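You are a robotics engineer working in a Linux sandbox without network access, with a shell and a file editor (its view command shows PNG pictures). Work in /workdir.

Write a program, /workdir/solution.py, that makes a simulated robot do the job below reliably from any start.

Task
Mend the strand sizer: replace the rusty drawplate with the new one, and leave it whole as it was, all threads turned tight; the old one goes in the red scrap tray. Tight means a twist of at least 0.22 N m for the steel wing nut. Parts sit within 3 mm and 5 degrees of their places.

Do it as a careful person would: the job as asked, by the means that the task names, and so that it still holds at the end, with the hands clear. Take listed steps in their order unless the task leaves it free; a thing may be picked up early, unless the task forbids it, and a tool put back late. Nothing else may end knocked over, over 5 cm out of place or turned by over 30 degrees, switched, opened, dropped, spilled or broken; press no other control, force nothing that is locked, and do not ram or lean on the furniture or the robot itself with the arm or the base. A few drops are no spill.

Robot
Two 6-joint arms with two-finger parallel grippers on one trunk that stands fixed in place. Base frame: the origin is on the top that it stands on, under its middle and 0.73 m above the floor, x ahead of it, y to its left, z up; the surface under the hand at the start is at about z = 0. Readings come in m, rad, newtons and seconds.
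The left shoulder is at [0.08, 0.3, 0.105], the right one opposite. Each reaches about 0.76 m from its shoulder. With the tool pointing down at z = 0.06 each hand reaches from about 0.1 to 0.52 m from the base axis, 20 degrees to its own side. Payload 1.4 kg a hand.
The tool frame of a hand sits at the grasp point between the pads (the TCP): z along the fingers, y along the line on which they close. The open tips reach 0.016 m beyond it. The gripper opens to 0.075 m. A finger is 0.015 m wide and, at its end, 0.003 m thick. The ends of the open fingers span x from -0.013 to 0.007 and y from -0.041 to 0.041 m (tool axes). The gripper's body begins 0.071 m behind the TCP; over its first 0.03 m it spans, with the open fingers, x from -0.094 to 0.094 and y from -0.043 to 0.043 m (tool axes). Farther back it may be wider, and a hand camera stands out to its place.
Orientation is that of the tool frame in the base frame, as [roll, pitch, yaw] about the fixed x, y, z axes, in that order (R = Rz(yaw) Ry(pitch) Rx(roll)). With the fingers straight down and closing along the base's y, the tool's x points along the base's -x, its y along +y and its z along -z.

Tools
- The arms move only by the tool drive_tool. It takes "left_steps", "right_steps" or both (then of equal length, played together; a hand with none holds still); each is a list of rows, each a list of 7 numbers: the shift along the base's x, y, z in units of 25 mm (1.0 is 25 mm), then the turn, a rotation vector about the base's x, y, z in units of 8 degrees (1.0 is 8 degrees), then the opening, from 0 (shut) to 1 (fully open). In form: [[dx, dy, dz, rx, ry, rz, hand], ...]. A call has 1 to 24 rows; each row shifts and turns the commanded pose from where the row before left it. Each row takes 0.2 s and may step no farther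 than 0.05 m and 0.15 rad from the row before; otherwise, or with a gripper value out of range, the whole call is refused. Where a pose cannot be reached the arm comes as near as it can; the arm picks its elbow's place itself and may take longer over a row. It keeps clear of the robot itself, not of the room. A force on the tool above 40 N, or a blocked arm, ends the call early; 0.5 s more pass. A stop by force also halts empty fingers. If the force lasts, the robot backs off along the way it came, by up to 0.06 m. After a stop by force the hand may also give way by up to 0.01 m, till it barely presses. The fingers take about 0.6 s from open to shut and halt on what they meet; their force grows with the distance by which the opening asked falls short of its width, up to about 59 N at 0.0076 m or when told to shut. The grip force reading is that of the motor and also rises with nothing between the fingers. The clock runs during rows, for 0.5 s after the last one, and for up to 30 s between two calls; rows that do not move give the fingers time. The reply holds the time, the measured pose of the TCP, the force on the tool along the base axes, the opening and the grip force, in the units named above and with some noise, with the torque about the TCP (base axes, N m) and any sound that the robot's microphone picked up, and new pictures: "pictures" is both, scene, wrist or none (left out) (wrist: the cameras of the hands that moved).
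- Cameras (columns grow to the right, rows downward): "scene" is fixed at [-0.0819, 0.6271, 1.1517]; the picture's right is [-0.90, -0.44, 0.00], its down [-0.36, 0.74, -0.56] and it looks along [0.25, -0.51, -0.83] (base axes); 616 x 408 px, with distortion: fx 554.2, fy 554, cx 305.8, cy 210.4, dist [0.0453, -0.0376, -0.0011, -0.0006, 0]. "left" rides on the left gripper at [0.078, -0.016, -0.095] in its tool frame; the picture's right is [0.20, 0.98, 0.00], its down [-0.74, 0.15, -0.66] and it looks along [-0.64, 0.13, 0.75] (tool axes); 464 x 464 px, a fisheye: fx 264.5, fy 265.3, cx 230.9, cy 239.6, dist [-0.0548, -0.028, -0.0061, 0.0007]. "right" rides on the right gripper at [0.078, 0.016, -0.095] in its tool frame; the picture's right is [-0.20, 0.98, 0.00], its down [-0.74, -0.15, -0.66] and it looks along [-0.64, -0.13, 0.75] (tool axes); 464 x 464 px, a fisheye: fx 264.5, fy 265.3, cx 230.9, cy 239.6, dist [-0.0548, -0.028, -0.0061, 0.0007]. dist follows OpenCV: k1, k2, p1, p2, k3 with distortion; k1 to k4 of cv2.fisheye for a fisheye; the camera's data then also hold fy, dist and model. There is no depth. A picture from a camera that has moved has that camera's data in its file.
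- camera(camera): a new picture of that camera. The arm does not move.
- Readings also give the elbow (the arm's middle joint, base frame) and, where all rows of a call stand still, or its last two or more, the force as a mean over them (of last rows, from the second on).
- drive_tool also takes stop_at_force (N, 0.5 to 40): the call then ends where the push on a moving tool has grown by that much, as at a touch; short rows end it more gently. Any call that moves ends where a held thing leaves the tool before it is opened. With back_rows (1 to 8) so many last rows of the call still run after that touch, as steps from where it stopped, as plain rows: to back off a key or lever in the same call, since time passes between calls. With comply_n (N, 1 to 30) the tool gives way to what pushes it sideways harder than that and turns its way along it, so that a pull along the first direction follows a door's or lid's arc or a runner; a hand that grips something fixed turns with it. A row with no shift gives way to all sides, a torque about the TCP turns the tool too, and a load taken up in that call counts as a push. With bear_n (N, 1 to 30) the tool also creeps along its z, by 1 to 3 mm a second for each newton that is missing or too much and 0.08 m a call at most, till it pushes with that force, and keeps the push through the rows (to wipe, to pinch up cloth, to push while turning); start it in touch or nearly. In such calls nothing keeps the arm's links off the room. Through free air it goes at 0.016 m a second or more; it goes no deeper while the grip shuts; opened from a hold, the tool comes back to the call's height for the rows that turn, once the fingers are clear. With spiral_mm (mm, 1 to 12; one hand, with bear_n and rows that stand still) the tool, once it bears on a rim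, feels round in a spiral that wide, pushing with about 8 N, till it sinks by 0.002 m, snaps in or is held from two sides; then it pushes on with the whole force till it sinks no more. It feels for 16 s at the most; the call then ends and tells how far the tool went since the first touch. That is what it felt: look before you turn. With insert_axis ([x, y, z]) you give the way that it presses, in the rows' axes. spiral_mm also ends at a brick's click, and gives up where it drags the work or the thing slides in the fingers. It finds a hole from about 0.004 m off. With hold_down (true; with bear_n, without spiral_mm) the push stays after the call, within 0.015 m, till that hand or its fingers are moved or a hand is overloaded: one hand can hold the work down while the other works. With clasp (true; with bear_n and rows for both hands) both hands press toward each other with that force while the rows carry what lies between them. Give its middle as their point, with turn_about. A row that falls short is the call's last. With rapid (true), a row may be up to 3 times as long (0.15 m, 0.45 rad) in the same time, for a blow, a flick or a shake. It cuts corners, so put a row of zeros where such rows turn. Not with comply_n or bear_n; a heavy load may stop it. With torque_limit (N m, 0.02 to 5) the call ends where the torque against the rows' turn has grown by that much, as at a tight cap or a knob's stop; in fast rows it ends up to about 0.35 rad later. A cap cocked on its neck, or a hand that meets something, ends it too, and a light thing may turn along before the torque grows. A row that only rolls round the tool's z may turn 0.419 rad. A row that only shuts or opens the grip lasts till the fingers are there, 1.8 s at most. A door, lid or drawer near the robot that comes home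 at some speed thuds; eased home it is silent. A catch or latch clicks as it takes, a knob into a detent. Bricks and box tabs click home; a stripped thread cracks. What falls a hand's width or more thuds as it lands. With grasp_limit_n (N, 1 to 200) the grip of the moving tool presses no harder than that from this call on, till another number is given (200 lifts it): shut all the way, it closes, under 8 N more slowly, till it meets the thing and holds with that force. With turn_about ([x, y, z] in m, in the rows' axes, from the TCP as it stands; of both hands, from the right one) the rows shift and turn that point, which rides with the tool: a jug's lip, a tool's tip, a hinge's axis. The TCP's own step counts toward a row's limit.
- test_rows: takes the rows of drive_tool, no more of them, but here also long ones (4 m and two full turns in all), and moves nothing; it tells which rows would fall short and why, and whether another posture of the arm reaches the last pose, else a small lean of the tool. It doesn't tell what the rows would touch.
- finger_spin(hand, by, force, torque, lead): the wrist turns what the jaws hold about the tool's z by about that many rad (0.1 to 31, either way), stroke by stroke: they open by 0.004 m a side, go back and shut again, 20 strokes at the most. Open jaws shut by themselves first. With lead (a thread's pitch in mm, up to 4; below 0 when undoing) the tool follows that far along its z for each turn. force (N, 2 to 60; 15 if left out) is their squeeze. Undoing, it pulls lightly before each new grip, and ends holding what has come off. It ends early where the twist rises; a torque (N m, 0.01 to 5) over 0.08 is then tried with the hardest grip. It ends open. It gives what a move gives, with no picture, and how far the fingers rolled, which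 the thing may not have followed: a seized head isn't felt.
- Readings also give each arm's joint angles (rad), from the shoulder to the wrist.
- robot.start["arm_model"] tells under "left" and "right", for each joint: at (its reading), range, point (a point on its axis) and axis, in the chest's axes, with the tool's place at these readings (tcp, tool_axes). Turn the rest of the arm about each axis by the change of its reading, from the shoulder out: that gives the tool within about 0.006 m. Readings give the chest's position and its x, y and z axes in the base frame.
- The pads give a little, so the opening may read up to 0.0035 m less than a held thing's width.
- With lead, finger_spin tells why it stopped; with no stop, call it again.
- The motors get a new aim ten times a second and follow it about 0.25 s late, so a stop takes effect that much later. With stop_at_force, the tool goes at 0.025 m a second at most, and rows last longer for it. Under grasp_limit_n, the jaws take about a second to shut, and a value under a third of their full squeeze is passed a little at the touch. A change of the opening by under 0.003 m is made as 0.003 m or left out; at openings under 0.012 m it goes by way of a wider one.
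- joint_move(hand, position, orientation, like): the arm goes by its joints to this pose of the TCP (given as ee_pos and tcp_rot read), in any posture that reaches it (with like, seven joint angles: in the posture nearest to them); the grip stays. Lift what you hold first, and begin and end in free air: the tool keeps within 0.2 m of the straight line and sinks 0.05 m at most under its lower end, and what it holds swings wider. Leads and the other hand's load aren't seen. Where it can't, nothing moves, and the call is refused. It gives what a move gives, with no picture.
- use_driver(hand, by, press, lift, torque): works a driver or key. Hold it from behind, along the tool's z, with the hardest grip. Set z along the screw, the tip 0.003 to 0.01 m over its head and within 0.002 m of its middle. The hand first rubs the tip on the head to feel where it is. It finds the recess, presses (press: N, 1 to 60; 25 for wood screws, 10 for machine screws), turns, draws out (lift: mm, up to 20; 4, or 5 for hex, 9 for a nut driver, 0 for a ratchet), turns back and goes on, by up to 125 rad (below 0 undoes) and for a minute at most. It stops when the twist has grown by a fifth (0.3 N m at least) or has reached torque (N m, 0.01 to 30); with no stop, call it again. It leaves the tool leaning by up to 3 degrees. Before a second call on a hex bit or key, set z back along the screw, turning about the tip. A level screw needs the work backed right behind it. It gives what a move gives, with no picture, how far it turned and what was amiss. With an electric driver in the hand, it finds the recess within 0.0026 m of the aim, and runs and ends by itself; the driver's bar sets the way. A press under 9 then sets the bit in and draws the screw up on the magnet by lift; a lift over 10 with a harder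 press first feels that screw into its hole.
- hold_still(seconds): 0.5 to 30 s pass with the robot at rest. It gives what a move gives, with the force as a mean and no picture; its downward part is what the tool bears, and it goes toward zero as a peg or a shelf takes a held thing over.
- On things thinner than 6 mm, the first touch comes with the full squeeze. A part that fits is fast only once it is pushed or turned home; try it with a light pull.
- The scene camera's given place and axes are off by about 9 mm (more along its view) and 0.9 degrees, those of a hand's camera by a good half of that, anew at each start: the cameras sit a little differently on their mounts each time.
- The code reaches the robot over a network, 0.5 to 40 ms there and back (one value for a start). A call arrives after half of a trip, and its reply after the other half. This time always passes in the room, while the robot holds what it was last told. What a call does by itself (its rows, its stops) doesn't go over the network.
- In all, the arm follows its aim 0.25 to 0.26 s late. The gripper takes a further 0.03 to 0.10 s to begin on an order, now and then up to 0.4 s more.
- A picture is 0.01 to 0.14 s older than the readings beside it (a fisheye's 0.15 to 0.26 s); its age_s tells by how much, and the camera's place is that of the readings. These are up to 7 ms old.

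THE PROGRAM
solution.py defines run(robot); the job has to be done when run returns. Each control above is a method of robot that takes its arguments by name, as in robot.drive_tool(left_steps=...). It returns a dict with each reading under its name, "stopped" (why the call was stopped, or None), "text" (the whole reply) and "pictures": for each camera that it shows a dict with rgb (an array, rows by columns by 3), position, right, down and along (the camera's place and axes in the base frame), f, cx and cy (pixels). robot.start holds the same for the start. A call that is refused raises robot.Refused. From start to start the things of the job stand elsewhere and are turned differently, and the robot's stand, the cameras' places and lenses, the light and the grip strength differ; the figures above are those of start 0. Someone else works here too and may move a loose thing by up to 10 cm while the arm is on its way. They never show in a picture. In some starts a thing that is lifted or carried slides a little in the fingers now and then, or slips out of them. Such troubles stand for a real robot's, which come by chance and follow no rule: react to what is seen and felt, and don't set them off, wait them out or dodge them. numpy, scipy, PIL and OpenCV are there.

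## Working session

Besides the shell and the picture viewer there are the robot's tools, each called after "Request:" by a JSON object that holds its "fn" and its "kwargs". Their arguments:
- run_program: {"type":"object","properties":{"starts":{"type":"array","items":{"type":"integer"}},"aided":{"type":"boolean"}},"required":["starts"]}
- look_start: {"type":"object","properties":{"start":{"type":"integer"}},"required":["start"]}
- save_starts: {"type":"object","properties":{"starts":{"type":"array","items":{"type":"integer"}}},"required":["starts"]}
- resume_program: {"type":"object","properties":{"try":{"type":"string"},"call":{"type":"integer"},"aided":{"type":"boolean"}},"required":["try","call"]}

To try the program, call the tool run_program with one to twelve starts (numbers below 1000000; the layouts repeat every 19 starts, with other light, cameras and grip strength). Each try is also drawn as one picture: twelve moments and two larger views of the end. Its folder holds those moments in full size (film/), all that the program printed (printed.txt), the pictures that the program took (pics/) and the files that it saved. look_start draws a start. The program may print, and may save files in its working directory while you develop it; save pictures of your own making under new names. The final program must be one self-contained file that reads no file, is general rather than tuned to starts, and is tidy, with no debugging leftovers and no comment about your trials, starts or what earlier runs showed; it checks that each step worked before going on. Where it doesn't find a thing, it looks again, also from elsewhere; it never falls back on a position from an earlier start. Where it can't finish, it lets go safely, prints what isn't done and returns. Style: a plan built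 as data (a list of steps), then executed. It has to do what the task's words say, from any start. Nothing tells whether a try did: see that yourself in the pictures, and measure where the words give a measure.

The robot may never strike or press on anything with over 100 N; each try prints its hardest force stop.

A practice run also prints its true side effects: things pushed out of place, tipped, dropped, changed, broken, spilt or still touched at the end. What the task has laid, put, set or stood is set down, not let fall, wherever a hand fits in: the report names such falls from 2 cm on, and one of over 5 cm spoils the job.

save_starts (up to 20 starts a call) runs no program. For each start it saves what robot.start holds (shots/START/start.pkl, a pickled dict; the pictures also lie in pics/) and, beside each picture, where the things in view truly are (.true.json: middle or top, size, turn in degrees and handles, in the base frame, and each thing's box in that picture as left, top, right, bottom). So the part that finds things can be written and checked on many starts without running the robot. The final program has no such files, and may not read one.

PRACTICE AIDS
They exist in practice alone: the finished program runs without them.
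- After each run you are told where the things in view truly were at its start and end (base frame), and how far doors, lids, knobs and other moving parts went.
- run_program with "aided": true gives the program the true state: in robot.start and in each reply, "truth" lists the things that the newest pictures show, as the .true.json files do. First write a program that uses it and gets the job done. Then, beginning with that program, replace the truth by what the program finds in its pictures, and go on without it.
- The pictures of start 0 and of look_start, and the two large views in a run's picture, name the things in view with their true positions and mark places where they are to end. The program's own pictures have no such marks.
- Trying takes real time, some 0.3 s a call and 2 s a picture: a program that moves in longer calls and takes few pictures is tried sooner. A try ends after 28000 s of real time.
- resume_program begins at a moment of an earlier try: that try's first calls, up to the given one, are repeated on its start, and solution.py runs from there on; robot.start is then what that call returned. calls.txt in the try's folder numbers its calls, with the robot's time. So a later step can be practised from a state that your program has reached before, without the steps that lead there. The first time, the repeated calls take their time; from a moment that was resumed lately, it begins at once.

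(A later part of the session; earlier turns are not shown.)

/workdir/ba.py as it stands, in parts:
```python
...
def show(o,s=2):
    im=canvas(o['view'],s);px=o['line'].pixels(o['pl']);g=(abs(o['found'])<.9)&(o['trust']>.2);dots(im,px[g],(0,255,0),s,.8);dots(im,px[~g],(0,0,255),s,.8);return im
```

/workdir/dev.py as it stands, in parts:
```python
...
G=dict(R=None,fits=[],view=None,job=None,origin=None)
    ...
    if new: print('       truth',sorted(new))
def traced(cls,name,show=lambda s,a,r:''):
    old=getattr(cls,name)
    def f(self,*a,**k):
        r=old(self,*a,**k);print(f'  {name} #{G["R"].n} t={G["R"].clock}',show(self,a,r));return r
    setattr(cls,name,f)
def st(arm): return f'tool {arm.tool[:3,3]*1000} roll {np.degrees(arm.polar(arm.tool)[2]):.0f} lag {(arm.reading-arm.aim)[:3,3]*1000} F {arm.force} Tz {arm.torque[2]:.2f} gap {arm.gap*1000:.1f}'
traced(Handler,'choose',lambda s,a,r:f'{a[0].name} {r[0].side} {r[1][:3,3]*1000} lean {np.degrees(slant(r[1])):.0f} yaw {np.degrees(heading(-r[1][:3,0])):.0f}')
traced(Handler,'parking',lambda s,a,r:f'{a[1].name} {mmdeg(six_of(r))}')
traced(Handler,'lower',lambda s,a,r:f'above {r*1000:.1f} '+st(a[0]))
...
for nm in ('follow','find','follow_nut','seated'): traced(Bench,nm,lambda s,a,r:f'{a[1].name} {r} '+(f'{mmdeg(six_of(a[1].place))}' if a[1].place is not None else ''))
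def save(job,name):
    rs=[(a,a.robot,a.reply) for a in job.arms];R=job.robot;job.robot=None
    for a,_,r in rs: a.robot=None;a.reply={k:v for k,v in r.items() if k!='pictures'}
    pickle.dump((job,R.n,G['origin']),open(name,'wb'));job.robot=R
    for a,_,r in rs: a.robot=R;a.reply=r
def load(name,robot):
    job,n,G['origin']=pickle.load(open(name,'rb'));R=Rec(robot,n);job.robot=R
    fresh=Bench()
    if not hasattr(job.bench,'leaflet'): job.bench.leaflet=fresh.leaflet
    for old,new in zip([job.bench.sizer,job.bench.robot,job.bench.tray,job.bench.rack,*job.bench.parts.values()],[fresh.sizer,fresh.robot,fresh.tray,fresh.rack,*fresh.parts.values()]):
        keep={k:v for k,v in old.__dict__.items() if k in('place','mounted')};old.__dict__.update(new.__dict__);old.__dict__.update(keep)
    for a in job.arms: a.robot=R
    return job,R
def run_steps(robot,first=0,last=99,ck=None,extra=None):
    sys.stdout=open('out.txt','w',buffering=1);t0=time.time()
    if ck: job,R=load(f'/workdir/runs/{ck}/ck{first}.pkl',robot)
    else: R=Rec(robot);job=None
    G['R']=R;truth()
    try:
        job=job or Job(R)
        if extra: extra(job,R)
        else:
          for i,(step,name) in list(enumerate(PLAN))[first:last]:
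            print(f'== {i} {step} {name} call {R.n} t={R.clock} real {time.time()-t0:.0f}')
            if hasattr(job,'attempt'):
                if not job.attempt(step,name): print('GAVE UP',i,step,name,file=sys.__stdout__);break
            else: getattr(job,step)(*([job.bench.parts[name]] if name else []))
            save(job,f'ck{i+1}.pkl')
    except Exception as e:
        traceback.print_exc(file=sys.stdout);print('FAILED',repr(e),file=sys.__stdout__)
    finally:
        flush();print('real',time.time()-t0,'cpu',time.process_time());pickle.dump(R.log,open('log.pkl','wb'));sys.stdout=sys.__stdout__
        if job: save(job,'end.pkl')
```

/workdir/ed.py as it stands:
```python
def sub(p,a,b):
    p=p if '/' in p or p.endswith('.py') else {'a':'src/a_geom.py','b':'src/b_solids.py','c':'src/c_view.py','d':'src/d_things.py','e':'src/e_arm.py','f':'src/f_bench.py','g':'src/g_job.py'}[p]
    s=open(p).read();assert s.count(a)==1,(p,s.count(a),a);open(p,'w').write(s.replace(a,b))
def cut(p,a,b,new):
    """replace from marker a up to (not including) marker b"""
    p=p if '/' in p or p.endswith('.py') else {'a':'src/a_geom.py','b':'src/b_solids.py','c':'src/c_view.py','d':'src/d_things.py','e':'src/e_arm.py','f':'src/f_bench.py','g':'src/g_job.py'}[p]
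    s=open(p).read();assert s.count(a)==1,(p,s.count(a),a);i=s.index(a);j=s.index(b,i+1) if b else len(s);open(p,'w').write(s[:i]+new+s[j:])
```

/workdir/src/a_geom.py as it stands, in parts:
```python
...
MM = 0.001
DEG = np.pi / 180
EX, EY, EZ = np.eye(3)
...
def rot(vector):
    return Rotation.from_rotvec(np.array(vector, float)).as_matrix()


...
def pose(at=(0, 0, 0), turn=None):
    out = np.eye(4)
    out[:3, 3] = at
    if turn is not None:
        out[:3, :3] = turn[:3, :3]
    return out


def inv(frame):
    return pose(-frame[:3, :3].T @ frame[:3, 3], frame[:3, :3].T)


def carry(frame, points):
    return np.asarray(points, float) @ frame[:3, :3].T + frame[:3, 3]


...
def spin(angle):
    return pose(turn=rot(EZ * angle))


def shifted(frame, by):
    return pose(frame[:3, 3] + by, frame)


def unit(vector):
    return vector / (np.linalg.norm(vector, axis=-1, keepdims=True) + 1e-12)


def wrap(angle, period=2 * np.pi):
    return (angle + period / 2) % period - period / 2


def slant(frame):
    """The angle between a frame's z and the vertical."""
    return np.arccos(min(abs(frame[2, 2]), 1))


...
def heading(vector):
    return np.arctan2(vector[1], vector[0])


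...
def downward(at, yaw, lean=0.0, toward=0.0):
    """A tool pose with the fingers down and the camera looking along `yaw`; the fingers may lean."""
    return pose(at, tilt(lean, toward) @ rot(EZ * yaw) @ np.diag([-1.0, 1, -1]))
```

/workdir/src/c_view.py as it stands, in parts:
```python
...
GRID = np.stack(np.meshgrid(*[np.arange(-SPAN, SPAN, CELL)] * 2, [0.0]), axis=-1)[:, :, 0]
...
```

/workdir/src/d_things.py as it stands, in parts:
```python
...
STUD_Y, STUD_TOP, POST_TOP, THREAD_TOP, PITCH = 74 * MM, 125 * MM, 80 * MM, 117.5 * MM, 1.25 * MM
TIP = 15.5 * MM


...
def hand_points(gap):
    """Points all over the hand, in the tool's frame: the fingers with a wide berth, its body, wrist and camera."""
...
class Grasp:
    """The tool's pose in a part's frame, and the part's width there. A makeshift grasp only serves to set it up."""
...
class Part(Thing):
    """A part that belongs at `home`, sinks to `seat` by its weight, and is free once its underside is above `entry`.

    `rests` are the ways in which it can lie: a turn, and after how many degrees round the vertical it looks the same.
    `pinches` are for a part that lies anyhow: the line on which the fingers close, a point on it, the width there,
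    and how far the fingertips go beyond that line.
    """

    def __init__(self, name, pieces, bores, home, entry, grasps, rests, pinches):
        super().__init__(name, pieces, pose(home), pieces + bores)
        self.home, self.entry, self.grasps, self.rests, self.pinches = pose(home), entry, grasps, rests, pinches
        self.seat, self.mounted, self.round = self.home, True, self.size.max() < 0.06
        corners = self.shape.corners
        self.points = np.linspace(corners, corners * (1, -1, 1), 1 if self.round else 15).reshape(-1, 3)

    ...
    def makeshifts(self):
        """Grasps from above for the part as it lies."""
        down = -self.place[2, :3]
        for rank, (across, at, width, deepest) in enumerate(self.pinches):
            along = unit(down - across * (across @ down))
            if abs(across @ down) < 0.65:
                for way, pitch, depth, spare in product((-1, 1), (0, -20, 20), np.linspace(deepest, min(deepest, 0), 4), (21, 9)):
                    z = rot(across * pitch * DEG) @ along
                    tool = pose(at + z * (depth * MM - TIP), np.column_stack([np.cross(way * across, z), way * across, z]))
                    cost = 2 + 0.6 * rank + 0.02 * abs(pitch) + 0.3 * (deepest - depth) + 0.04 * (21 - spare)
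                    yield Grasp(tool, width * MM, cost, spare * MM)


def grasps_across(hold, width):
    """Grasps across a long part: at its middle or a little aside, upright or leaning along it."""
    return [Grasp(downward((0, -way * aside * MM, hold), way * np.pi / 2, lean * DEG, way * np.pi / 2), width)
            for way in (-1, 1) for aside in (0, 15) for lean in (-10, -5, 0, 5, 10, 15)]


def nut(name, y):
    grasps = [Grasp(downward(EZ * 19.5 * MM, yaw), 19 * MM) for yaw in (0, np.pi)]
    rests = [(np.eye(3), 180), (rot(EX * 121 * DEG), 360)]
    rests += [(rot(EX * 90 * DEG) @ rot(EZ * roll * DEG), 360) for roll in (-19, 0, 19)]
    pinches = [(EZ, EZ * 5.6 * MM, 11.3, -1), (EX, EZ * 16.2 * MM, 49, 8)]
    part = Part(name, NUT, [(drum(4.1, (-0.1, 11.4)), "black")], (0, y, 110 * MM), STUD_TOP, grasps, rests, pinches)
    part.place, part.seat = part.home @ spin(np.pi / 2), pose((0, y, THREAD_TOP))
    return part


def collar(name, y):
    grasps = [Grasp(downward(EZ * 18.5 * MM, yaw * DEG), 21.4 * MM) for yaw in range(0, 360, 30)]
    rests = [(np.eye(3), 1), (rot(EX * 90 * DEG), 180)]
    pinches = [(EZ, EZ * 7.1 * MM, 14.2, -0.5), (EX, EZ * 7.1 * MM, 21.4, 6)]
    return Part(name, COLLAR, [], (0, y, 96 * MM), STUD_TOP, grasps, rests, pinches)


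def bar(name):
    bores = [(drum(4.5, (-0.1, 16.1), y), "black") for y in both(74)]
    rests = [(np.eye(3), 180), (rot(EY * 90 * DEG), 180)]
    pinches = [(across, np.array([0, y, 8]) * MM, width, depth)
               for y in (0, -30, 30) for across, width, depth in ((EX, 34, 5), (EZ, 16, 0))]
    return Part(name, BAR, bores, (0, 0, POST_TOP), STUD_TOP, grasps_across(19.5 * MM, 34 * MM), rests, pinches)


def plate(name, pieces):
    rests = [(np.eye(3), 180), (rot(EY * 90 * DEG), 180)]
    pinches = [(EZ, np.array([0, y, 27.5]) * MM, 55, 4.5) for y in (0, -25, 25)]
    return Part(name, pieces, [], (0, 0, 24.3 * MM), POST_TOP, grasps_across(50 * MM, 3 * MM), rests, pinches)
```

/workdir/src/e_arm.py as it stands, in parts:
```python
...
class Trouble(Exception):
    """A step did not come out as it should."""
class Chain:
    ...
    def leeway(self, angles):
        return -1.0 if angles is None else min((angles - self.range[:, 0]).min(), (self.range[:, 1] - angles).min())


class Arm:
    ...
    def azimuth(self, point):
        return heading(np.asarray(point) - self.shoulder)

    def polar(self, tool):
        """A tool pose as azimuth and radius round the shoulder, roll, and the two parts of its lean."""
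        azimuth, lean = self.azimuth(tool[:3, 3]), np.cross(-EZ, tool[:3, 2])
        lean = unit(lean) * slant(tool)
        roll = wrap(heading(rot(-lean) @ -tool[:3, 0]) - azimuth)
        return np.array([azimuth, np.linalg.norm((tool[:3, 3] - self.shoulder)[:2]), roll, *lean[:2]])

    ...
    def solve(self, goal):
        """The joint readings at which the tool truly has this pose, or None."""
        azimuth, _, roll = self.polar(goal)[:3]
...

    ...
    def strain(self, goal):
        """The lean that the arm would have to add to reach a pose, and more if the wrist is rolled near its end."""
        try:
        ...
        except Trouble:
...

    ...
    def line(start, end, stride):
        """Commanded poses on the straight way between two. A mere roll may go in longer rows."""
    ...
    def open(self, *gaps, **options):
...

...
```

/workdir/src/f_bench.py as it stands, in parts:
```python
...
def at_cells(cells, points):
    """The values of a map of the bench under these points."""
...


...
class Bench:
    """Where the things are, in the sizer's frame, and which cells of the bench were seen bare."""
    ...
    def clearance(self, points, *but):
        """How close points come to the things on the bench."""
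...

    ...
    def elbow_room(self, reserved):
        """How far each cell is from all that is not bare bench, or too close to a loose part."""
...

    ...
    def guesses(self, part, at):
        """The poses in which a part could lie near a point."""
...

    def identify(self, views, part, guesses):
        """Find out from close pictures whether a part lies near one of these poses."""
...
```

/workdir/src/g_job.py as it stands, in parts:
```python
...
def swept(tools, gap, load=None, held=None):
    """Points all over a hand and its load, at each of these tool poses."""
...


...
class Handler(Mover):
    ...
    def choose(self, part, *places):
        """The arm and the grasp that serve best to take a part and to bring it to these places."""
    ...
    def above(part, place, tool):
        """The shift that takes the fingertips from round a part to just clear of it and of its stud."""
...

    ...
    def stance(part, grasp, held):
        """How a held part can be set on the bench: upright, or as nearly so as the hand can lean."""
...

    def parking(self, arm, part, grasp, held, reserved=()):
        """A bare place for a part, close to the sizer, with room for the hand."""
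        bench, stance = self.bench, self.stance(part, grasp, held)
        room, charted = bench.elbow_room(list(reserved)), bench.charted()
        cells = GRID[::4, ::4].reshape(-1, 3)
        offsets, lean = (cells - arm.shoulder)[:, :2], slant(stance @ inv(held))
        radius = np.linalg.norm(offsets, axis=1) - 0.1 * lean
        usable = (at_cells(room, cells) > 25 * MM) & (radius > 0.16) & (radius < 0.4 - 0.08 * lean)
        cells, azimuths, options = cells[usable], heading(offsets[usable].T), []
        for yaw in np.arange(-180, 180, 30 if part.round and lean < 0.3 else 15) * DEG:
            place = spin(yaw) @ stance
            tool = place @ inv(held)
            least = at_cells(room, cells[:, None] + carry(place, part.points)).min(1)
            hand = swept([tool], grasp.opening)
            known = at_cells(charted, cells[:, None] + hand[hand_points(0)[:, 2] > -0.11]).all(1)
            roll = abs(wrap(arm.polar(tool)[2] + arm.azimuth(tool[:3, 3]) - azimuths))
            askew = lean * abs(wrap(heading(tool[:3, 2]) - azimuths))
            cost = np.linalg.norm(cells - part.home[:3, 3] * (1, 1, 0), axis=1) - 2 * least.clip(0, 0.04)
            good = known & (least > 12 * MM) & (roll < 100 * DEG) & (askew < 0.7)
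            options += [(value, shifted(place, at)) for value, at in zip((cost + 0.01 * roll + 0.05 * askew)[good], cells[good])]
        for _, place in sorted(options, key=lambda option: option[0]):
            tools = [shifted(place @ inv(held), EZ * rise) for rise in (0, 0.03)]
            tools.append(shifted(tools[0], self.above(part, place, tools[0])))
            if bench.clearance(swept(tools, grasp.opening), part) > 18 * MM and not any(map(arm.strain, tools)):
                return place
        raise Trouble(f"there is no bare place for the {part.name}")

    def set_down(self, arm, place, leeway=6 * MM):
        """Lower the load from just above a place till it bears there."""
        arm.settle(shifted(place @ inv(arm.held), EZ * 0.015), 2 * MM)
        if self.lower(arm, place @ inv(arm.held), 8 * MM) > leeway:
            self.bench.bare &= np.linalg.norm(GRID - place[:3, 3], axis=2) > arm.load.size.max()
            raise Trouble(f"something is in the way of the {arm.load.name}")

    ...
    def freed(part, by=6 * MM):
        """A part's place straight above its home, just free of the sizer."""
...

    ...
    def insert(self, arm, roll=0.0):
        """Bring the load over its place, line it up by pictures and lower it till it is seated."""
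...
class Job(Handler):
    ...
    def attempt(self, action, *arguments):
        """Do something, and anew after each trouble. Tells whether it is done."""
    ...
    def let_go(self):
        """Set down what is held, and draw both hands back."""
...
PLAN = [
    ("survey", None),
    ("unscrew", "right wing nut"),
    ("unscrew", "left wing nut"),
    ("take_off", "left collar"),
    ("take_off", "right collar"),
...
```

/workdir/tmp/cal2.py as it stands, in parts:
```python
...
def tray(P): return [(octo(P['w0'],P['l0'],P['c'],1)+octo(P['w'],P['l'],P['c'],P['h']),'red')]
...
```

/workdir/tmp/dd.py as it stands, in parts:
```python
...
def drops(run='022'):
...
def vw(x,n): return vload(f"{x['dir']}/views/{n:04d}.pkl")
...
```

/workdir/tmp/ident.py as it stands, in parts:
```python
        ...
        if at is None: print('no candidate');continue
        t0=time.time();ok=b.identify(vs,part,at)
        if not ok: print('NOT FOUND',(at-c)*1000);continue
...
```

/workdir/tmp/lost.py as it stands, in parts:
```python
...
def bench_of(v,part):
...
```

```bash
cd /workdir && export OMP_NUM_THREADS=1 OPENBLAS_NUM_THREADS=1 && cat >> src/g_job.py <<'EOF'


def run(robot):
    job = Job(robot)
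    for index, (step, name) in enumerate(PLAN):
        if not job.attempt(getattr(job, step), *([job.bench.parts[name]] if name else [])):
            job.let_go()
            print("Not done:", "; ".join(f"{step} {name or ''}".replace("_", " ").strip() for step, name in PLAN[index:]))
            return
    print("The sizer is mended, and the rusty plate lies in the scrap tray.")
EOF
cat > build.py <<'EOF'
"""concatenate src/*.py into solution.py"""
import glob,sys
HEAD=open('src/head.txt').read()
parts=[]
for f in sorted(glob.glob('src/[a-z]_*.py')):
    parts.append(''.join(l for l in open(f) if not l.rstrip().endswith('# dev')).strip('\n')+'\n')
open(sys.argv[1] if len(sys.argv)>1 else 'solution.py','w').write(HEAD+'\n'+'\n\n'.join(parts))
EOF
cat > src/head.txt <<'EOF'
"""Mend the strand sizer: swap its rusty drawplate for the new one, and put the old one in the scrap tray.

The job is the list PLAN at the end of this file. Things are found by fitting simple solids to the edges in the
hand cameras' pictures. The sizer serves as a landmark, from which each arm learns how far off its readings are.
"""
EOF
python3 - <<'EOF'
from ed import *
sub('dev.py',"""f'{a[0].name} {r[0].side} {r[1][:3,3]*1000} lean {np.degrees(slant(r[1])):.0f} yaw {np.degrees(heading(-r[1][:3,0])):.0f}')""",
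"""f'{a[0].name} {r[0].side} {r[1].tool[:3,3]*1000} w {r[1].width*1000:.0f}/{r[1].opening*1000:.0f} makeshift {r[1].makeshift:.2f} lean {np.degrees(slant(a[0].place@r[1].tool)):.0f} roll {np.degrees(r[0].polar(a[0].place@r[1].tool)[2]):.0f}')""")
cut('dev.py',"def traced(","def st(",'''def traced(cls,name,show=lambda s,a,r:''):
    old=getattr(cls,name);static=isinstance(cls.__dict__[name],staticmethod)
    def f(self,*a,**k):
        r=old(*a,**k) if static else old(self,*a,**k)
        if G['R']: print(f'  {name} #{G["R"].n} t={G["R"].clock}',show(self,a,r))
        return r
    setattr(cls,name,f)
''')
sub('dev.py',"def save(job,name):",'''def where(p): return f'{p.place[:3,3]*1000} tilt {np.degrees(np.arccos(p.place[2,2].clip(-1,1))):.0f}' if p.place is not None else None
traced(Bench,'identify',lambda s,a,r:f'{a[1].name} near {a[2][0][:3,3]*1000} {r} merit {s.last[0]:.2f} {where(a[1])}')
traced(Bench,'oddities',lambda s,a,r:f'view {getattr(a[0],"n",0)} '+' '.join(f'{m*1e6:.0f}@{(p*1000).round()}' for m,p in r))
traced(Handler,'release',lambda s,a,r:st(a[0]))
traced(Handler,'grip',lambda s,a,r:st(a[0]))
def save(job,name):''')
sub('dev.py',"""            if hasattr(job,'attempt'):
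                if not job.attempt(step,name): print('GAVE UP',i,step,name,file=sys.__stdout__);break
            else: getattr(job,step)(*([job.bench.parts[name]] if name else []))
""","""            if before: before(job,i)
            if not job.attempt(getattr(job,step),*([job.bench.parts[name]] if name else [])):
                print('GAVE UP',i,step,name,file=sys.__stdout__);print('GAVE UP')
                if not before: job.let_go();break
""")
sub('dev.py',"ck=None,extra=None):","ck=None,extra=None,before=None):")
sub('dev.py',"""    fresh=Bench()
    if not hasattr(job.bench,'leaflet'): job.bench.leaflet=fresh.leaflet
""","""    fresh=Bench()
    for a in job.arms: a.__dict__.setdefault('grasp',None)
""")
sub('dev.py',"[job.bench.sizer,job.bench.robot,job.bench.tray,job.bench.rack,*job.bench.parts.values()],[fresh.sizer,fresh.robot,fresh.tray,fresh.rack,*fresh.parts.values()]","[job.bench.sizer,job.bench.robot,job.bench.tray,job.bench.rack,job.bench.leaflet,*job.bench.parts.values()],[fresh.sizer,fresh.robot,fresh.tray,fresh.rack,fresh.leaflet,*fresh.parts.values()]")
sub('tmp/ident.py',"b.identify(vs,part,at)","b.identify(vs,part,b.guesses(part,at))")
EOF
python3 build.py tmp/built.py && python3 -c "
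import sys;sys.path.insert(0,'tmp');import built;print(len(open('tmp/built.py').read().split('\n')))"; python3 -c "import dev"; python3 -m pyflakes tmp/built.py 2>&1 | head; ls runs/022_start57 | grep -v jpg; ls runs/021_start38 | grep -v jpg
```

```text
1758
python3.13: No module named pyflakes
calls.txt
end.pkl
film
film.png
log.pkl
out.txt
pics
printed.txt
solution.py
views
calls.txt
ck1.pkl
ck10.pkl
ck11.pkl
ck12.pkl
ck13.pkl
ck14.pkl
ck2.pkl
ck3.pkl
ck4.pkl
ck5.pkl
ck6.pkl
ck7.pkl
ck8.pkl
ck9.pkl
end.pkl
film
film.png
log.pkl
out.txt
pics
printed.txt
solution.py
views
```

```bash
cd /workdir && export OMP_NUM_THREADS=1 OPENBLAS_NUM_THREADS=1 && (timeout 280 python3 tmp/ident.py ate > tmp/o1.txt 2>&1 & timeout 280 python3 tmp/ident.py lar > tmp/o2.txt 2>&1; wait); cat tmp/o1.txt tmp/o2.txt
```

```text
57 new p t70 -/1097 2314/890 1611/738 2274/228 2959/908 | cand [16.  7.] tilt  71 yaw    3 err [ 0.9  1.  -4.3] merit 1.54 match 0.99 7s
59 rusty t90 1409/0 3917/0 642/0 6018/0 6091/0 6179/0 | cand [ 3. -3.] tilt  90 yaw  -91 err [ 2.6 -2.7 -1.1] merit 1.73 match 0.81 8s
59 new p t90 1565/344 1625/946 1496/0 525/1463 1071/384 1164/479 | cand [ 17. -35.] tilt  88 yaw  -27 err [-0.1 -0.8  1.9] merit 1.37 match 0.98 8s
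60 new p t96 1707/907 2367/547 1826/157 2444/424 2332/516 1802/399 | cand [19. -3.] tilt  94 yaw -103 err [-0.  -0.9  0.8] merit 1.42 match 0.98 8s
61 new p t0 -/2981 -/4421 -/4164 -/264 -/894 -/941 | no candidate
68 rusty t90 1256/0 3609/0 -/0 5975/0 6170/0 6020/0 | cand [ 6. -5.] tilt  91 yaw   34 err [ 4.9 -4.5 -0.7] merit 1.39 match 0.95 7s
68 new p t105 -/1522 3300/795 2924/714 3158/561 2832/319 | cand [ -6. -14.] tilt 105 yaw  -92 err [ 0.3 -0.   0.2] merit 1.37 match 0.83 6s
70 rusty t0 390/0 2056/0 1161/0 2135/86 2370/140 453/0 | cand [ 9. -4.] tilt   0 yaw    1 err [ 0.1  0.4 -1.3] merit 1.42 match 0.98 7s
70 new p t90 1201/933 2757/1280 1004/579 3565/94 3654/464 3797/636 | cand [ 0. -5.] tilt  87 yaw    9 err [ 1.1 -0.4  0.1] merit 1.40 match 0.95 7s
74 rusty t90 5392/0 5338/0 5345/0 5387/0 5610/0 5568/0 | cand [2. 1.] tilt  94 yaw    1 err [-0.5  0.2 -0.3] merit 1.74 match 0.91 7s
74 new p t90 1273/720 1019/367 1121/463 967/540 1241/582 1401/582 | cand [-3. -6.] tilt  92 yaw  -93 err [ 0.1 -0.   0.7] merit 1.58 match 0.99 8s
/workdir/tmp/ident.py:5: RuntimeWarning: invalid value encountered in arccos
  def desc(P): return f'tilt {np.degrees(np.arccos(P[2,2])):3.0f} yaw {np.degrees(heading(P[:3,0])):4.0f}'
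57 left  t90 253/294 218/0 -/0 335/0 340/0 | cand [ 4. -3.] tilt  90 yaw   83 err [-0.6  0.6 -0.2] merit 1.26 match 0.94 0s
57 right t0 407/308 388/148 352/0 309/227 360/0 | cand [ 5. -2.] tilt   0 yaw    0 err [0.1 0.1 0.2] merit 1.44 match 0.88 0s
58 left  t90 251/254 -/0 280/0 335/0 268/0 | cand [ 2. -7.] tilt  90 yaw   46 err [-0.3  0.2 -0.1] merit 1.22 match 0.84 0s
58 right t0 -/393 -/305 -/335 -/331 318/0 391/0 | cand [-2. -1.] tilt nan yaw   -0 err [ 0.3 -0.1  0.1] merit 0.97 match 0.89 1s
59 left  t0 366/284 338/0 304/0 388/0 322/0 313/0 | cand [-1. -5.] tilt   0 yaw    0 err [ 0.2 -0.1 -0. ] merit 1.34 match 0.84 1s
59 right t0 318/287 351/240 305/0 337/367 419/337 404/162 | cand [ 5. -1.] tilt nan yaw   -0 err [ 0.4 -0.1 -0. ] merit 1.39 match 0.92 1s
60 left  t0 -/314 329/0 263/0 393/0 293/0 308/0 | cand [-2. -5.] tilt nan yaw    0 err [0.7 0.1 0.2] merit 1.46 match 0.92 1s
60 right t0 387/307 367/318 315/0 293/360 368/273 402/0 | cand [ 5. -1.] tilt   0 yaw   -0 err [ 0.8 -0.6  0.1] merit 1.53 match 0.92 1s
61 left  t0 -/302 -/0 90/0 144/155 130/0 137/0 | cand [4. 0.] tilt nan yaw    0 err [-0.7  0.7  0.1] merit 1.38 match 0.93 1s
61 right t0 393/296 417/0 390/0 412/79 404/0 390/202 | cand [ 4. -2.] tilt   0 yaw   -0 err [ 0.5 -0.2 -1.9] merit 1.56 match 0.88 1s
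63 right t180 323/296 283/189 316/106 303/151 311/192 367/76 | cand [ 1. -1.] tilt   0 yaw    0 err [-0.5  0.4  0.1] merit 1.34 match 0.92 1s
64 left  t0 320/298 378/0 362/0 396/0 409/0 375/189 | cand [ 4. -1.] tilt nan yaw    0 err [ 0.4  0.2 -1.8] merit 1.59 match 1.00 1s
64 right t0 377/322 322/381 331/364 312/358 388/234 410/188 | cand [ 5. -0.] tilt   0 yaw    0 err [ 0.4 -0.1 -0. ] merit 1.47 match 0.92 1s
65 left  t0 -/309 346/0 69/0 378/0 319/0 | cand [ 4. -3.] tilt   0 yaw    0 err [-0.5  3.   0.4] merit 1.37 match 0.93 0s
65 right t90 -/306 164/331 200/132 364/263 345/197 | cand [ 8. -2.] tilt  90 yaw  103 err [ 1.2 -2.1  1.1] merit 1.23 match 0.97 0s
68 right t0 324/234 364/297 359/261 301/0 325/0 | cand [ 1. -4.] tilt nan yaw    0 err [-0.5 -0.6 -0. ] merit 1.53 match 0.97 0s
69 left  t0 328/307 342/0 257/0 320/0 303/0 | cand [ 3. -4.] tilt   0 yaw   -0 err [0.2 0.1 0.1] merit 1.52 match 0.92 0s
69 right t180 406/294 351/305 324/0 332/288 406/0 424/0 | cand [ 6. -1.] tilt   0 yaw   -0 err [ 1.1 -1.   0. ] merit 1.40 match 0.87 1s
70 left  t0 368/293 339/0 -/0 290/0 305/0 | cand [ 4. -2.] tilt   0 yaw   -0 err [-0.3 -0.6  0.3] merit 1.40 match 0.87 0s
70 right t90 313/375 243/322 329/0 310/0 319/0 326/0 | cand [ 3. -2.] tilt  90 yaw   88 err [0.3 1.  1.1] merit 0.94 match 0.69 1s
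74 left  t0 -/312 77/0 95/0 153/187 132/0 130/0 | cand [ 4. -0.] tilt   0 yaw   -0 err [-0.   0.1  0.4] merit 1.45 match 0.93 1s
74 right t90 322/290 321/0 302/0 261/0 283/0 344/0 | cand [-0.  0.] tilt  90 yaw  123 err [-2.6  1.3 -0.4] merit 1.31 match 0.94 1s
```

```bash
cd /workdir && export OMP_NUM_THREADS=1 OPENBLAS_NUM_THREADS=1 && cat > tmp/poses.py <<'EOF'
from dd import *
from f_bench import *
from lost import bench_of
out=[]
for x in drops():
    if not x['part'].endswith(tuple(sys.argv[1:])) or len(x['views'])<4: continue
    c=np.array(x['truth']['at']);vs=[vw(x,n) for n in x['views'][3:6]];b=bench_of(vs[0],x['part']);part=b.parts[x['part']];b.racked=False
    if b.identify(vs,part,b.guesses(part,c)):
        out.append((x,part.place,vs[0].d['places'],vs[0].d['mounted']))
pickle.dump(out,open(f'tmp/poses_{sys.argv[1]}.pkl','wb'))
EOF
(timeout 500 python3 tmp/poses.py nut lar & timeout 500 python3 tmp/poses.py bar ate; wait); ls -la tmp/poses_*
cat > tmp/grasps.py <<'EOF'
import sys;sys.path.insert(0,'/workdir')
import dev
from dev import *
class Dummy:
    start={};Refused=Exception
def job_of(x,places,mounted):
    job,R=dev.load(x['dir']+'/end.pkl',Dummy());b=job.bench
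    for t in [b.sizer,b.tray,b.rack,b.leaflet,*b.parts.values()]: t.place=places.get(t.name)
    for p in b.parts.values(): p.mounted=mounted[p.name]
    for a in job.arms: a.load=None
    return job
def cases(*ends):
    for f in ('nut','bar'):
        for x,P,places,mounted in pickle.load(open(f'/workdir/tmp/poses_{f}.pkl','rb')):
            if x['part'].endswith(ends):
                job=job_of(x,places,mounted);part=job.bench.parts[x['part']];part.place,part.mounted=P,False
                yield x,job,part
if __name__=='__main__':
  for x,job,part in cases(*sys.argv[1:]):
    t0=time.time();P=part.place
    print(x['s'],x['part'][:7],(carry(P,part.middle)*1000).round(),f'tilt {np.degrees(np.arccos(P[2,2].clip(-1,1))):.0f}',end=' ')
    try:
        arm,g=job.choose(part,job.freed(part));T=P@g.tool
        print(arm.side,f'w {g.width*1000:.0f}/{g.opening*1000:.0f} ms {g.makeshift:.2f} lean {np.degrees(slant(T)):.0f} roll {np.degrees(arm.polar(T)[2]):.0f} strain {np.degrees(arm.strain(T)):.0f}',end=' ')
        if g.makeshift and part.size[0]>.01:
            held=inv(g.tool);part.place=None;Q=job.parking(arm,part,g,held);T=Q@g.tool
            print(f'-> {(Q[:3,3]*1000).round()} tilt {np.degrees(np.arccos(Q[2,2].clip(-1,1))):.0f} lean {np.degrees(slant(T)):.0f} roll {np.degrees(arm.polar(T)[2]):.0f} r {arm.polar(T)[1]:.2f}',end=' ')
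    except Trouble as e: print('TROUBLE',e,end=' ')
    print(f'{time.time()-t0:.1f}s')
EOF
(timeout 250 python3 tmp/grasps.py nut lar > tmp/o1.txt 2>&1 & timeout 250 python3 tmp/grasps.py bar ate > tmp/o2.txt 2>&1; wait); cat tmp/o1.txt tmp/o2.txt
```

```text
-rw-r--r-- 1 agent agent 29024 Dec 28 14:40 tmp/poses_bar.pkl
-rw-r--r-- 1 agent agent 89896 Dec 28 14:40 tmp/poses_nut.pkl
57 right w [ -58. -122.   11.] tilt 0 right w 49/70 ms 3.00 lean 20 roll -33 strain 0 -> [-100.  -80.    0.] tilt 0 lean 20 roll -71 r 0.19 1.8s
57 left wi [67. 81. 12.] tilt 0 left w 19/40 ms 0.00 lean 0 roll 12 strain 0 0.4s
57 left co [-98.  74.  11.] tilt 90 left w 14/35 ms 2.00 lean 0 roll -19 strain 0 TROUBLE there is no bare place for the left collar 7.8s
57 right c [-83. -69.   7.] tilt 0 right w 21/42 ms 0.00 lean 0 roll 53 strain 0 0.4s
58 right w [-57. -64.  12.] tilt 0 right w 49/70 ms 3.00 lean 20 roll 117 strain 0 -> [  90. -230.    0.] tilt 0 lean 20 roll -96 r 0.26 2.5s
58 left wi [93.  5.  9.] tilt 90 left w 11/32 ms 2.00 lean 0 roll -20 strain 0 TROUBLE there is no bare place for the left wing nut 7.0s
58 left co [134.  46.  11.] tilt 90 left w 14/35 ms 2.00 lean 0 roll -91 strain 0 TROUBLE there is no bare place for the left collar 6.7s
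58 right c [-168. -115.    7.] tilt 0 right w 21/42 ms 0.00 lean 0 roll 60 strain 0 0.6s
59 right w [-44. -68.  33.] tilt 0 left w 49/70 ms 2.60 lean 0 roll -100 strain 0 -> [-110.  -80.    0.] tilt 0 lean 0 roll -18 r 0.34 1.2s
59 left wi [-101.   66.   11.] tilt 0 left w 19/40 ms 0.00 lean 0 roll -62 strain 0 0.3s
59 left co [-78.  26.   7.] tilt 0 left w 21/42 ms 0.00 lean 0 roll -62 strain 0 0.4s
59 right c [-99. -71.   7.] tilt 0 right w 21/42 ms 0.00 lean 0 roll 22 strain 0 0.4s
60 right w [-100.  -70.   10.] tilt 90 right w 11/32 ms 2.00 lean 0 roll 19 strain 0 TROUBLE there is no bare place for the right wing nut 8.8s
60 left wi [-129.   -4.    8.] tilt 121 left w 49/70 ms 3.40 lean 0 roll 114 strain 0 TROUBLE there is no bare place for the left wing nut 1.2s
60 left co [-61.  67.   7.] tilt 0 left w 21/42 ms 0.00 lean 0 roll -110 strain 0 0.3s
60 right c [-62. -65.   7.] tilt 0 right w 21/42 ms 0.00 lean 0 roll 117 strain 0 0.3s
61 right w [-67. -68.  11.] tilt 0 right w 49/70 ms 3.00 lean 20 roll 131 strain 1 -> [-170.  -80.    0.] tilt 0 lean 20 roll -79 r 0.24 3.1s
61 left wi [-77.  -5.   8.] tilt 121 left w 11/32 ms 2.40 lean 37 roll 19 strain 0 TROUBLE there is no bare place for the left wing nut 4.6s
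61 left co [  0.  74. 103.] tilt 0 left w 21/42 ms 0.00 lean 0 roll -46 strain 0 0.7s
61 right c [-38. -70.  29.] tilt 0 left w 21/42 ms 0.00 lean 0 roll -87 strain 0 0.3s
63 right w [-74. -66.  11.] tilt 0 right w 19/40 ms 0.00 lean 0 roll 34 strain 0 0.3s
63 left wi [-109.  172.   11.] tilt 0 left w 19/40 ms 0.00 lean 0 roll -55 strain 0 0.3s
63 right c [  6. -44. 103.] tilt 0 right w 21/42 ms 0.00 lean 0 roll 7 strain 0 0.4s
64 right w [-65. -57.  11.] tilt 0 right w 49/70 ms 3.00 lean 20 roll 133 strain 0 -> [  90. -170.    0.] tilt 0 lean 20 roll -98 r 0.27 1.4s
64 left wi [-100.   69.   12.] tilt 0 right w 19/40 ms 0.00 lean 0 roll -15 strain 0 0.3s
64 left co [-38.  70.  29.] tilt 0 right w 21/42 ms 0.00 lean 0 roll 86 strain 0 0.4s
64 right c [-100.  -39.    7.] tilt 0 right w 21/42 ms 0.00 lean 0 roll 24 strain 0 0.5s
65 left wi [ -77. -132.    9.] tilt 91 left w 11/32 ms 2.00 lean 1 roll -12 strain 6 TROUBLE there is no bare place for the left wing nut 4.7s
65 left co [-117.   54.    7.] tilt 0 left w 21/42 ms 0.00 lean 0 roll -17 strain 0 0.5s
65 right c [-169.  -90.   11.] tilt 90 right w 14/35 ms 2.00 lean 0 roll 31 strain 0 TROUBLE there is no bare place for the right collar 7.5s
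68 right w [  76. -167.    9.] tilt 90 right w 11/32 ms 2.00 lean 0 roll 41 strain 0 TROUBLE there is no bare place for the right wing nut 9.5s
68 left wi [ 74. 106.  11.] tilt 0 right w 19/40 ms 0.00 lean 0 roll 26 strain 0 0.4s
68 right c [  96. -116.    7.] tilt 0 right w 21/42 ms 0.00 lean 0 roll -101 strain 0 0.4s
69 right w [-84. -65.  12.] tilt 0 left w 19/40 ms 0.00 lean 0 roll -24 strain 0 0.3s
69 left wi [-96.  35.  10.] tilt 90 right w 11/32 ms 2.00 lean 0 roll 70 strain 0 TROUBLE there is no bare place for the left wing nut 3.9s
69 left co [-71.  66.   7.] tilt 0 left w 21/42 ms 0.00 lean 0 roll -106 strain 0 0.4s
69 right c [-90. -95.   7.] tilt 0 right w 21/42 ms 0.00 lean 0 roll 23 strain 0 0.4s
70 right w [135.  -2.   8.] tilt 121 TROUBLE no hand gets at the right wing nut 0.4s
70 left wi [-96. 151.   9.] tilt 90 right w 11/32 ms 2.00 lean 0 roll 53 strain 0 TROUBLE there is no bare place for the left wing nut 5.2s
70 left co [-84.  44.   7.] tilt 0 right w 21/42 ms 0.00 lean 0 roll 21 strain 0 0.4s
70 right c [ 79. -65.  11.] tilt 90 right w 14/35 ms 2.00 lean 0 roll 66 strain 0 TROUBLE there is no bare place for the right collar 5.5s
74 right w [-106.  -13.    9.] tilt 89 right w 11/32 ms 2.00 lean 1 roll 113 strain 0 TROUBLE there is no bare place for the right wing nut 6.7s
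74 left wi [121. -30.   9.] tilt 89 left w 11/32 ms 2.00 lean 1 roll 7 strain 1 TROUBLE there is no bare place for the left wing nut 5.3s
74 left co [  0.  73. 103.] tilt 0 left w 21/42 ms 0.00 lean 0 roll -45 strain 0 0.6s
74 right c [ 110. -154.   11.] tilt 90 right w 14/35 ms 2.00 lean 0 roll 104 strain 0 TROUBLE there is no bare place for the right collar 6.0s
57 clamp b [-96.   4.  28.] tilt 88 right w 16/37 ms 2.60 lean 2 roll 27 strain 0 TROUBLE there is no bare place for the clamp bar 4.3s
57 new pla [ -32. -267.   13.] tilt 71 right w 55/64 ms 5.43 lean 27 roll 70 strain 0 0.4s
59 clamp b [-105.    1.   15.] tilt 6 left w 34/55 ms 0.00 lean 6 roll -24 strain 0 0.5s
59 rusty p [ -3. 270.   4.] tilt 90 left w 55/75 ms 2.90 lean 0 roll 83 strain 0 0.4s
59 new pla [ -70. -147.    6.] tilt 88 right w 55/75 ms 2.60 lean 2 roll -109 strain 0 0.3s
60 clamp b [-102.    4.   18.] tilt 6 right w 34/55 ms 0.00 lean 1 roll 19 strain 0 0.4s
60 new pla [-81.  -7.  29.] tilt 94 right w 55/75 ms 2.90 lean 4 roll 105 strain 0 0.4s
61 new pla [  -3. -244.    9.] tilt 0 TROUBLE no hand gets at the new plate 0.3s
63 clamp b [-102.   -1.    9.] tilt 0 right w 34/55 ms 0.00 lean 0 roll 12 strain 0 0.4s
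64 clamp b [-125.   58.    8.] tilt 0 right w 34/55 ms 2.00 lean 0 roll -34 strain 0 -> [-100.   40.    0.] tilt 0 lean 0 roll 16 r 0.26 1.6s
68 clamp b [-179.  -29.    7.] tilt 4 right w 34/55 ms 0.00 lean 4 roll 68 strain 0 0.7s
68 rusty p [ 36. 281.   4.] tilt 91 left w 55/64 ms 3.83 lean 1 roll -64 strain 0 0.5s
68 new pla [   3. -179.   19.] tilt 105 TROUBLE no hand gets at the new plate 0.5s
69 clamp b [-82.  44.  23.] tilt 9 right w 34/55 ms 0.00 lean 9 roll 27 strain 0 0.4s
70 clamp b [-136.   81.   17.] tilt 90 right w 16/25 ms 3.08 lean 0 roll 13 strain 0 TROUBLE there is no bare place for the clamp bar 2.7s
70 rusty p [-40. -16.  51.] tilt 0 right w 3/24 ms 0.00 lean 0 roll 44 strain 0 0.8s
70 new pla [   1. -157.   25.] tilt 87 right w 55/75 ms 2.90 lean 3 roll 88 strain 0 0.4s
74 clamp b [-110.    0.   23.] tilt 10 right w 34/55 ms 0.00 lean 0 roll 20 strain 0 0.4s
74 rusty p [-75. 159.   1.] tilt 94 left w 55/75 ms 2.90 lean 4 roll -54 strain 0 0.4s
74 new pla [  62. -153.    6.] tilt 92 left w 55/64 ms 2.48 lean 2 roll -64 strain 6 0.6s
```

```bash
cd /workdir && export OMP_NUM_THREADS=1 OPENBLAS_NUM_THREADS=1 && cat > tmp/t.py <<'EOF'
from grasps import *
x,job,part=[c for c in cases('lar') if abs(c[2].place[2,2])<.5][0]
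arm,g=job.choose(part,job.freed(part));held=inv(g.tool)
print(np.degrees(arm.chain.range),np.degrees(arm.chain.zero));print(arm.chain.axes,arm.chain.points*1000,arm.chain.tool)
S=job.stance(part,g,held);print(S,np.degrees(slant(S@g.tool)),(S@g.tool))
# reach with a sideways lean: heading of the fingers relative to the azimuth
for r in (.2,.25,.3,.35,.4,.45):
  for h in (.012,.06):
    row=[]
    for head in range(-180,180,30):
      c=''
      for side in (-1,1):
        az=heading(arm.stand[:3,0])-.5;at=np.r_[arm.shoulder[:2]+r*np.array([np.cos(az),np.sin(az)]),h]
        T=downward(at,az+head*DEG+side*np.pi/2,55*DEG,az+head*DEG)
        a=arm.solve(T);c+='+' if arm.chain.leeway(a)>.02 else '.'
      row.append(f'{head}:{c}')
    print(r,h,*row)
EOF
cd tmp && timeout 250 python3 t.py
```

```text
[[-148.  173.]
 [ -88.  118.]
 [   2.  175.]
 [ -88.   88.]
 [   2.  178.]
 [-118.  118.]] [ 0.2  24.64 77.   77.85 89.81  0.3 ]
[[ 0.    0.   -1.  ]
 [ 0.    1.    0.  ]
 [ 0.    1.    0.  ]
 [ 0.    1.    0.  ]
 [ 1.   -0.    0.01]
 [-0.01  0.    1.  ]] [[ 60.1 300.1  64.2]
 [ 80.1 300.  105.1]
 [190.2 299.6 345.1]
 [442.2 298.7 354.4]
 [482.4 298.6 280.8]
 [443.2 298.6 245.1]] [[-1.   -0.    0.01  0.4 ]
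 [-0.    1.   -0.    0.3 ]
 [-0.01 -0.   -1.    0.11]
 [ 0.    0.    0.    1.  ]]
[[ 1.    0.    0.   -0.  ]
 [ 0.    0.82 -0.57  0.  ]
 [-0.    0.57  0.82  0.01]
 [ 0.    0.    0.    1.  ]] 55.00000000007512 [[ 1.    0.    0.   -0.  ]
 [ 0.   -0.57 -0.82  0.01]
 [-0.    0.82 -0.57  0.02]
 [ 0.    0.    0.    1.  ]]
0.2 0.012 -180:.. -150:.. -120:++ -90:.+ -60:.+ -30:.+ 0:.. 30:+. 60:+. 90:+. 120:++ 150:..
0.2 0.06 -180:.. -150:.. -120:.. -90:.+ -60:.+ -30:.+ 0:++ 30:+. 60:+. 90:+. 120:.. 150:..
0.25 0.012 -180:.. -150:.. -120:++ -90:.+ -60:.+ -30:.+ 0:.. 30:+. 60:+. 90:+. 120:++ 150:..
0.25 0.06 -180:.. -150:.. -120:.. -90:.+ -60:.+ -30:.+ 0:++ 30:+. 60:+. 90:+. 120:.. 150:..
0.3 0.012 -180:.. -150:.. -120:.. -90:.+ -60:.+ -30:++ 0:++ 30:++ 60:+. 90:+. 120:.. 150:..
0.3 0.06 -180:.. -150:.. -120:.. -90:.+ -60:.+ -30:++ 0:++ 30:++ 60:+. 90:+. 120:.. 150:..
0.35 0.012 -180:.. -150:.. -120:.. -90:.+ -60:.+ -30:++ 0:++ 30:++ 60:+. 90:+. 120:.. 150:..
0.35 0.06 -180:.. -150:.. -120:.. -90:.+ -60:.+ -30:++ 0:++ 30:++ 60:+. 90:+. 120:.. 150:..
0.4 0.012 -180:.. -150:.. -120:.. -90:.+ -60:.+ -30:++ 0:++ 30:++ 60:+. 90:+. 120:.. 150:..
0.4 0.06 -180:.. -150:.. -120:.. -90:.. -60:.+ -30:++ 0:++ 30:++ 60:+. 90:.. 120:.. 150:..
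0.45 0.012 -180:.. -150:.. -120:.. -90:.. -60:.+ -30:++ 0:++ 30:++ 60:+. 90:.. 120:.. 150:..
0.45 0.06 -180:.. -150:.. -120:.. -90:.. -60:.+ -30:++ 0:++ 30:++ 60:+. 90:.. 120:.. 150:..
```

```bash
cd /workdir && export OMP_NUM_THREADS=1 OPENBLAS_NUM_THREADS=1 && python3 - <<'EOF'
from ed import *
cut('g',"    def parking(self","    def set_down(",'''    def parking(self, arm, part, grasp, held, reserved=()):
        """A bare place for a part, close to where it is, with room for the hand."""
        bench, stance = self.bench, self.stance(part, grasp, held)
        room, charted = bench.elbow_room(list(reserved)), bench.charted()
        cells, lean = GRID[::4, ::4].reshape(-1, 3), slant(stance @ inv(held))
        offsets = (cells - arm.shoulder)[:, :2]
        usable = (at_cells(room, cells) > 25 * MM) & (abs(np.linalg.norm(offsets, axis=1) - 0.28) < 0.12 - 0.03 * lean)
        cells, azimuths, options = cells[usable], heading(offsets[usable].T), []
        way = np.linalg.norm((cells - (arm.tool if arm.load is part else part.place)[:3, 3])[:, :2], axis=1)
        for yaw in np.arange(-180, 180, 30 if part.round and lean < 0.3 else 15) * DEG:
            place = spin(yaw) @ stance
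            tool = place @ inv(held)
            least = at_cells(room, cells[:, None] + carry(place, part.points)).min(1)
            hand = swept([tool], grasp.opening)[hand_points(0)[:, 2] > -0.11]
            known = at_cells(charted, cells[:, None] + hand).all(1)
            roll = abs(wrap(arm.polar(tool)[2] + arm.azimuth(tool[:3, 3]) - azimuths))
            inward = -lean * np.cos(heading(tool[:3, 2]) - azimuths)
            cost = way - 2 * least.clip(0, 0.04) + 0.01 * roll + 0.05 * inward
            good = known & (least > 12 * MM) & (roll < 100 * DEG) & (inward < 0.2)
            options += [(value, shifted(place, at)) for value, at in zip(cost[good], cells[good])]
        for _, place in sorted(options, key=lambda option: option[0]):
            tools = [shifted(place @ inv(held), EZ * rise) for rise in (0, 0.03)]
            tools.append(shifted(tools[0], self.above(part, place, tools[0])))
            if bench.clearance(swept(tools, grasp.opening), part) > 18 * MM and max(map(arm.strain, tools)) < 0.1 * DEG:
                return place
        raise Trouble(f"there is no bare place for the {part.name}")

''')
cut('d',"        down = -self.place[2, :3]","def grasps_across",'''        down = -self.place[2, :3]
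        for rank, (across, at, width, deepest, square) in enumerate(self.pinches):
            along = unit(down - across * (across @ down) - square * (square @ down))
            pitches = (0,) if square.any() else (0, -20, 20)
            for way, pitch, short, spare in product((-1, 1), pitches, np.linspace(0, max(deepest, 0), 4), (21, 9)):
                z = rot(across * pitch * DEG) @ along
                if z @ down > 0.72:
                    axes = np.column_stack([np.cross(way * across, z), way * across, z])
                    cost = 2 + 0.6 * rank + 0.02 * abs(pitch) + 0.3 * short + 0.04 * (21 - spare)
                    yield Grasp(pose(at + z * ((deepest - short) * MM - TIP), axes), width * MM, cost, spare * MM)


''')
sub('d',"""    and how far the fingertips go beyond that line.
""","""    how far the fingertips go beyond that line, and a direction to which the fingers have to be square, if any.
""")
sub('d',"pinches = [(EZ, EZ * 5.6 * MM, 11.3, -1), (EX, EZ * 16.2 * MM, 49, 8)]","pinches = [(EZ, EZ * 5.6 * MM, 11.3, -1, EX), (EX, EZ * 16.2 * MM, 49, 8, ANY)]")
sub('d',"pinches = [(EZ, EZ * 7.1 * MM, 14.2, -0.5), (EX, EZ * 7.1 * MM, 21.4, 6)]","pinches = [(EZ, EZ * 7.1 * MM, 14.2, -0.5, ANY), (EX, EZ * 7.1 * MM, 21.4, 6, ANY)]")
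sub('d',"* MM, width, depth)\n","* MM, width, depth, ANY)\n")
sub('d',"* MM, 55, 4.5) for","* MM, 55, 4.5, ANY) for")
sub('d',"TIP = 15.5 * MM\n","TIP, ANY = 15.5 * MM, np.zeros(3)\n")
EOF
(timeout 250 python3 tmp/grasps.py nut lar > tmp/o1.txt 2>&1 & timeout 250 python3 tmp/grasps.py bar > tmp/o2.txt 2>&1; wait); cat tmp/o1.txt tmp/o2.txt | grep -v 'ms 0.00'
```

```text
57 right w [ -58. -122.   11.] tilt 0 right w 49/70 ms 3.00 lean 20 roll -33 strain 0 Traceback (most recent call last):
  File "/workdir/tmp/grasps.py", line 26, in <module>
    held=inv(g.tool);part.place=None;Q=job.parking(arm,part,g,held);T=Q@g.tool
                                       ~~~~~~~~~~~^^^^^^^^^^^^^^^^^
  File "/workdir/dev.py", line 68, in f
    r=old(*a,**k) if static else old(self,*a,**k)
                                 ~~~^^^^^^^^^^^^^
  File "/workdir/src/g_job.py", line 320, in parking
    way = np.linalg.norm((cells - (arm.tool if arm.load is part else part.place)[:3, 3])[:, :2], axis=1)
                                  ~~~~~~~~~~~~~~~~~~~~~~~~~~~~~~~~~~~~~~~~~~~~~~^^^^^^^
TypeError: 'NoneType' object is not subscriptable
57 clamp b [-96.   4.  28.] tilt 88 right w 16/37 ms 2.60 lean 2 roll 27 strain 0 Traceback (most recent call last):
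  File "/workdir/tmp/grasps.py", line 26, in <module>
    held=inv(g.tool);part.place=None;Q=job.parking(arm,part,g,held);T=Q@g.tool
                                       ~~~~~~~~~~~^^^^^^^^^^^^^^^^^
  File "/workdir/dev.py", line 68, in f
    r=old(*a,**k) if static else old(self,*a,**k)
                                 ~~~^^^^^^^^^^^^^
  File "/workdir/src/g_job.py", line 320, in parking
    way = np.linalg.norm((cells - (arm.tool if arm.load is part else part.place)[:3, 3])[:, :2], axis=1)
                                  ~~~~~~~~~~~~~~~~~~~~~~~~~~~~~~~~~~~~~~~~~~~~~~^^^^^^^
TypeError: 'NoneType' object is not subscriptable
```

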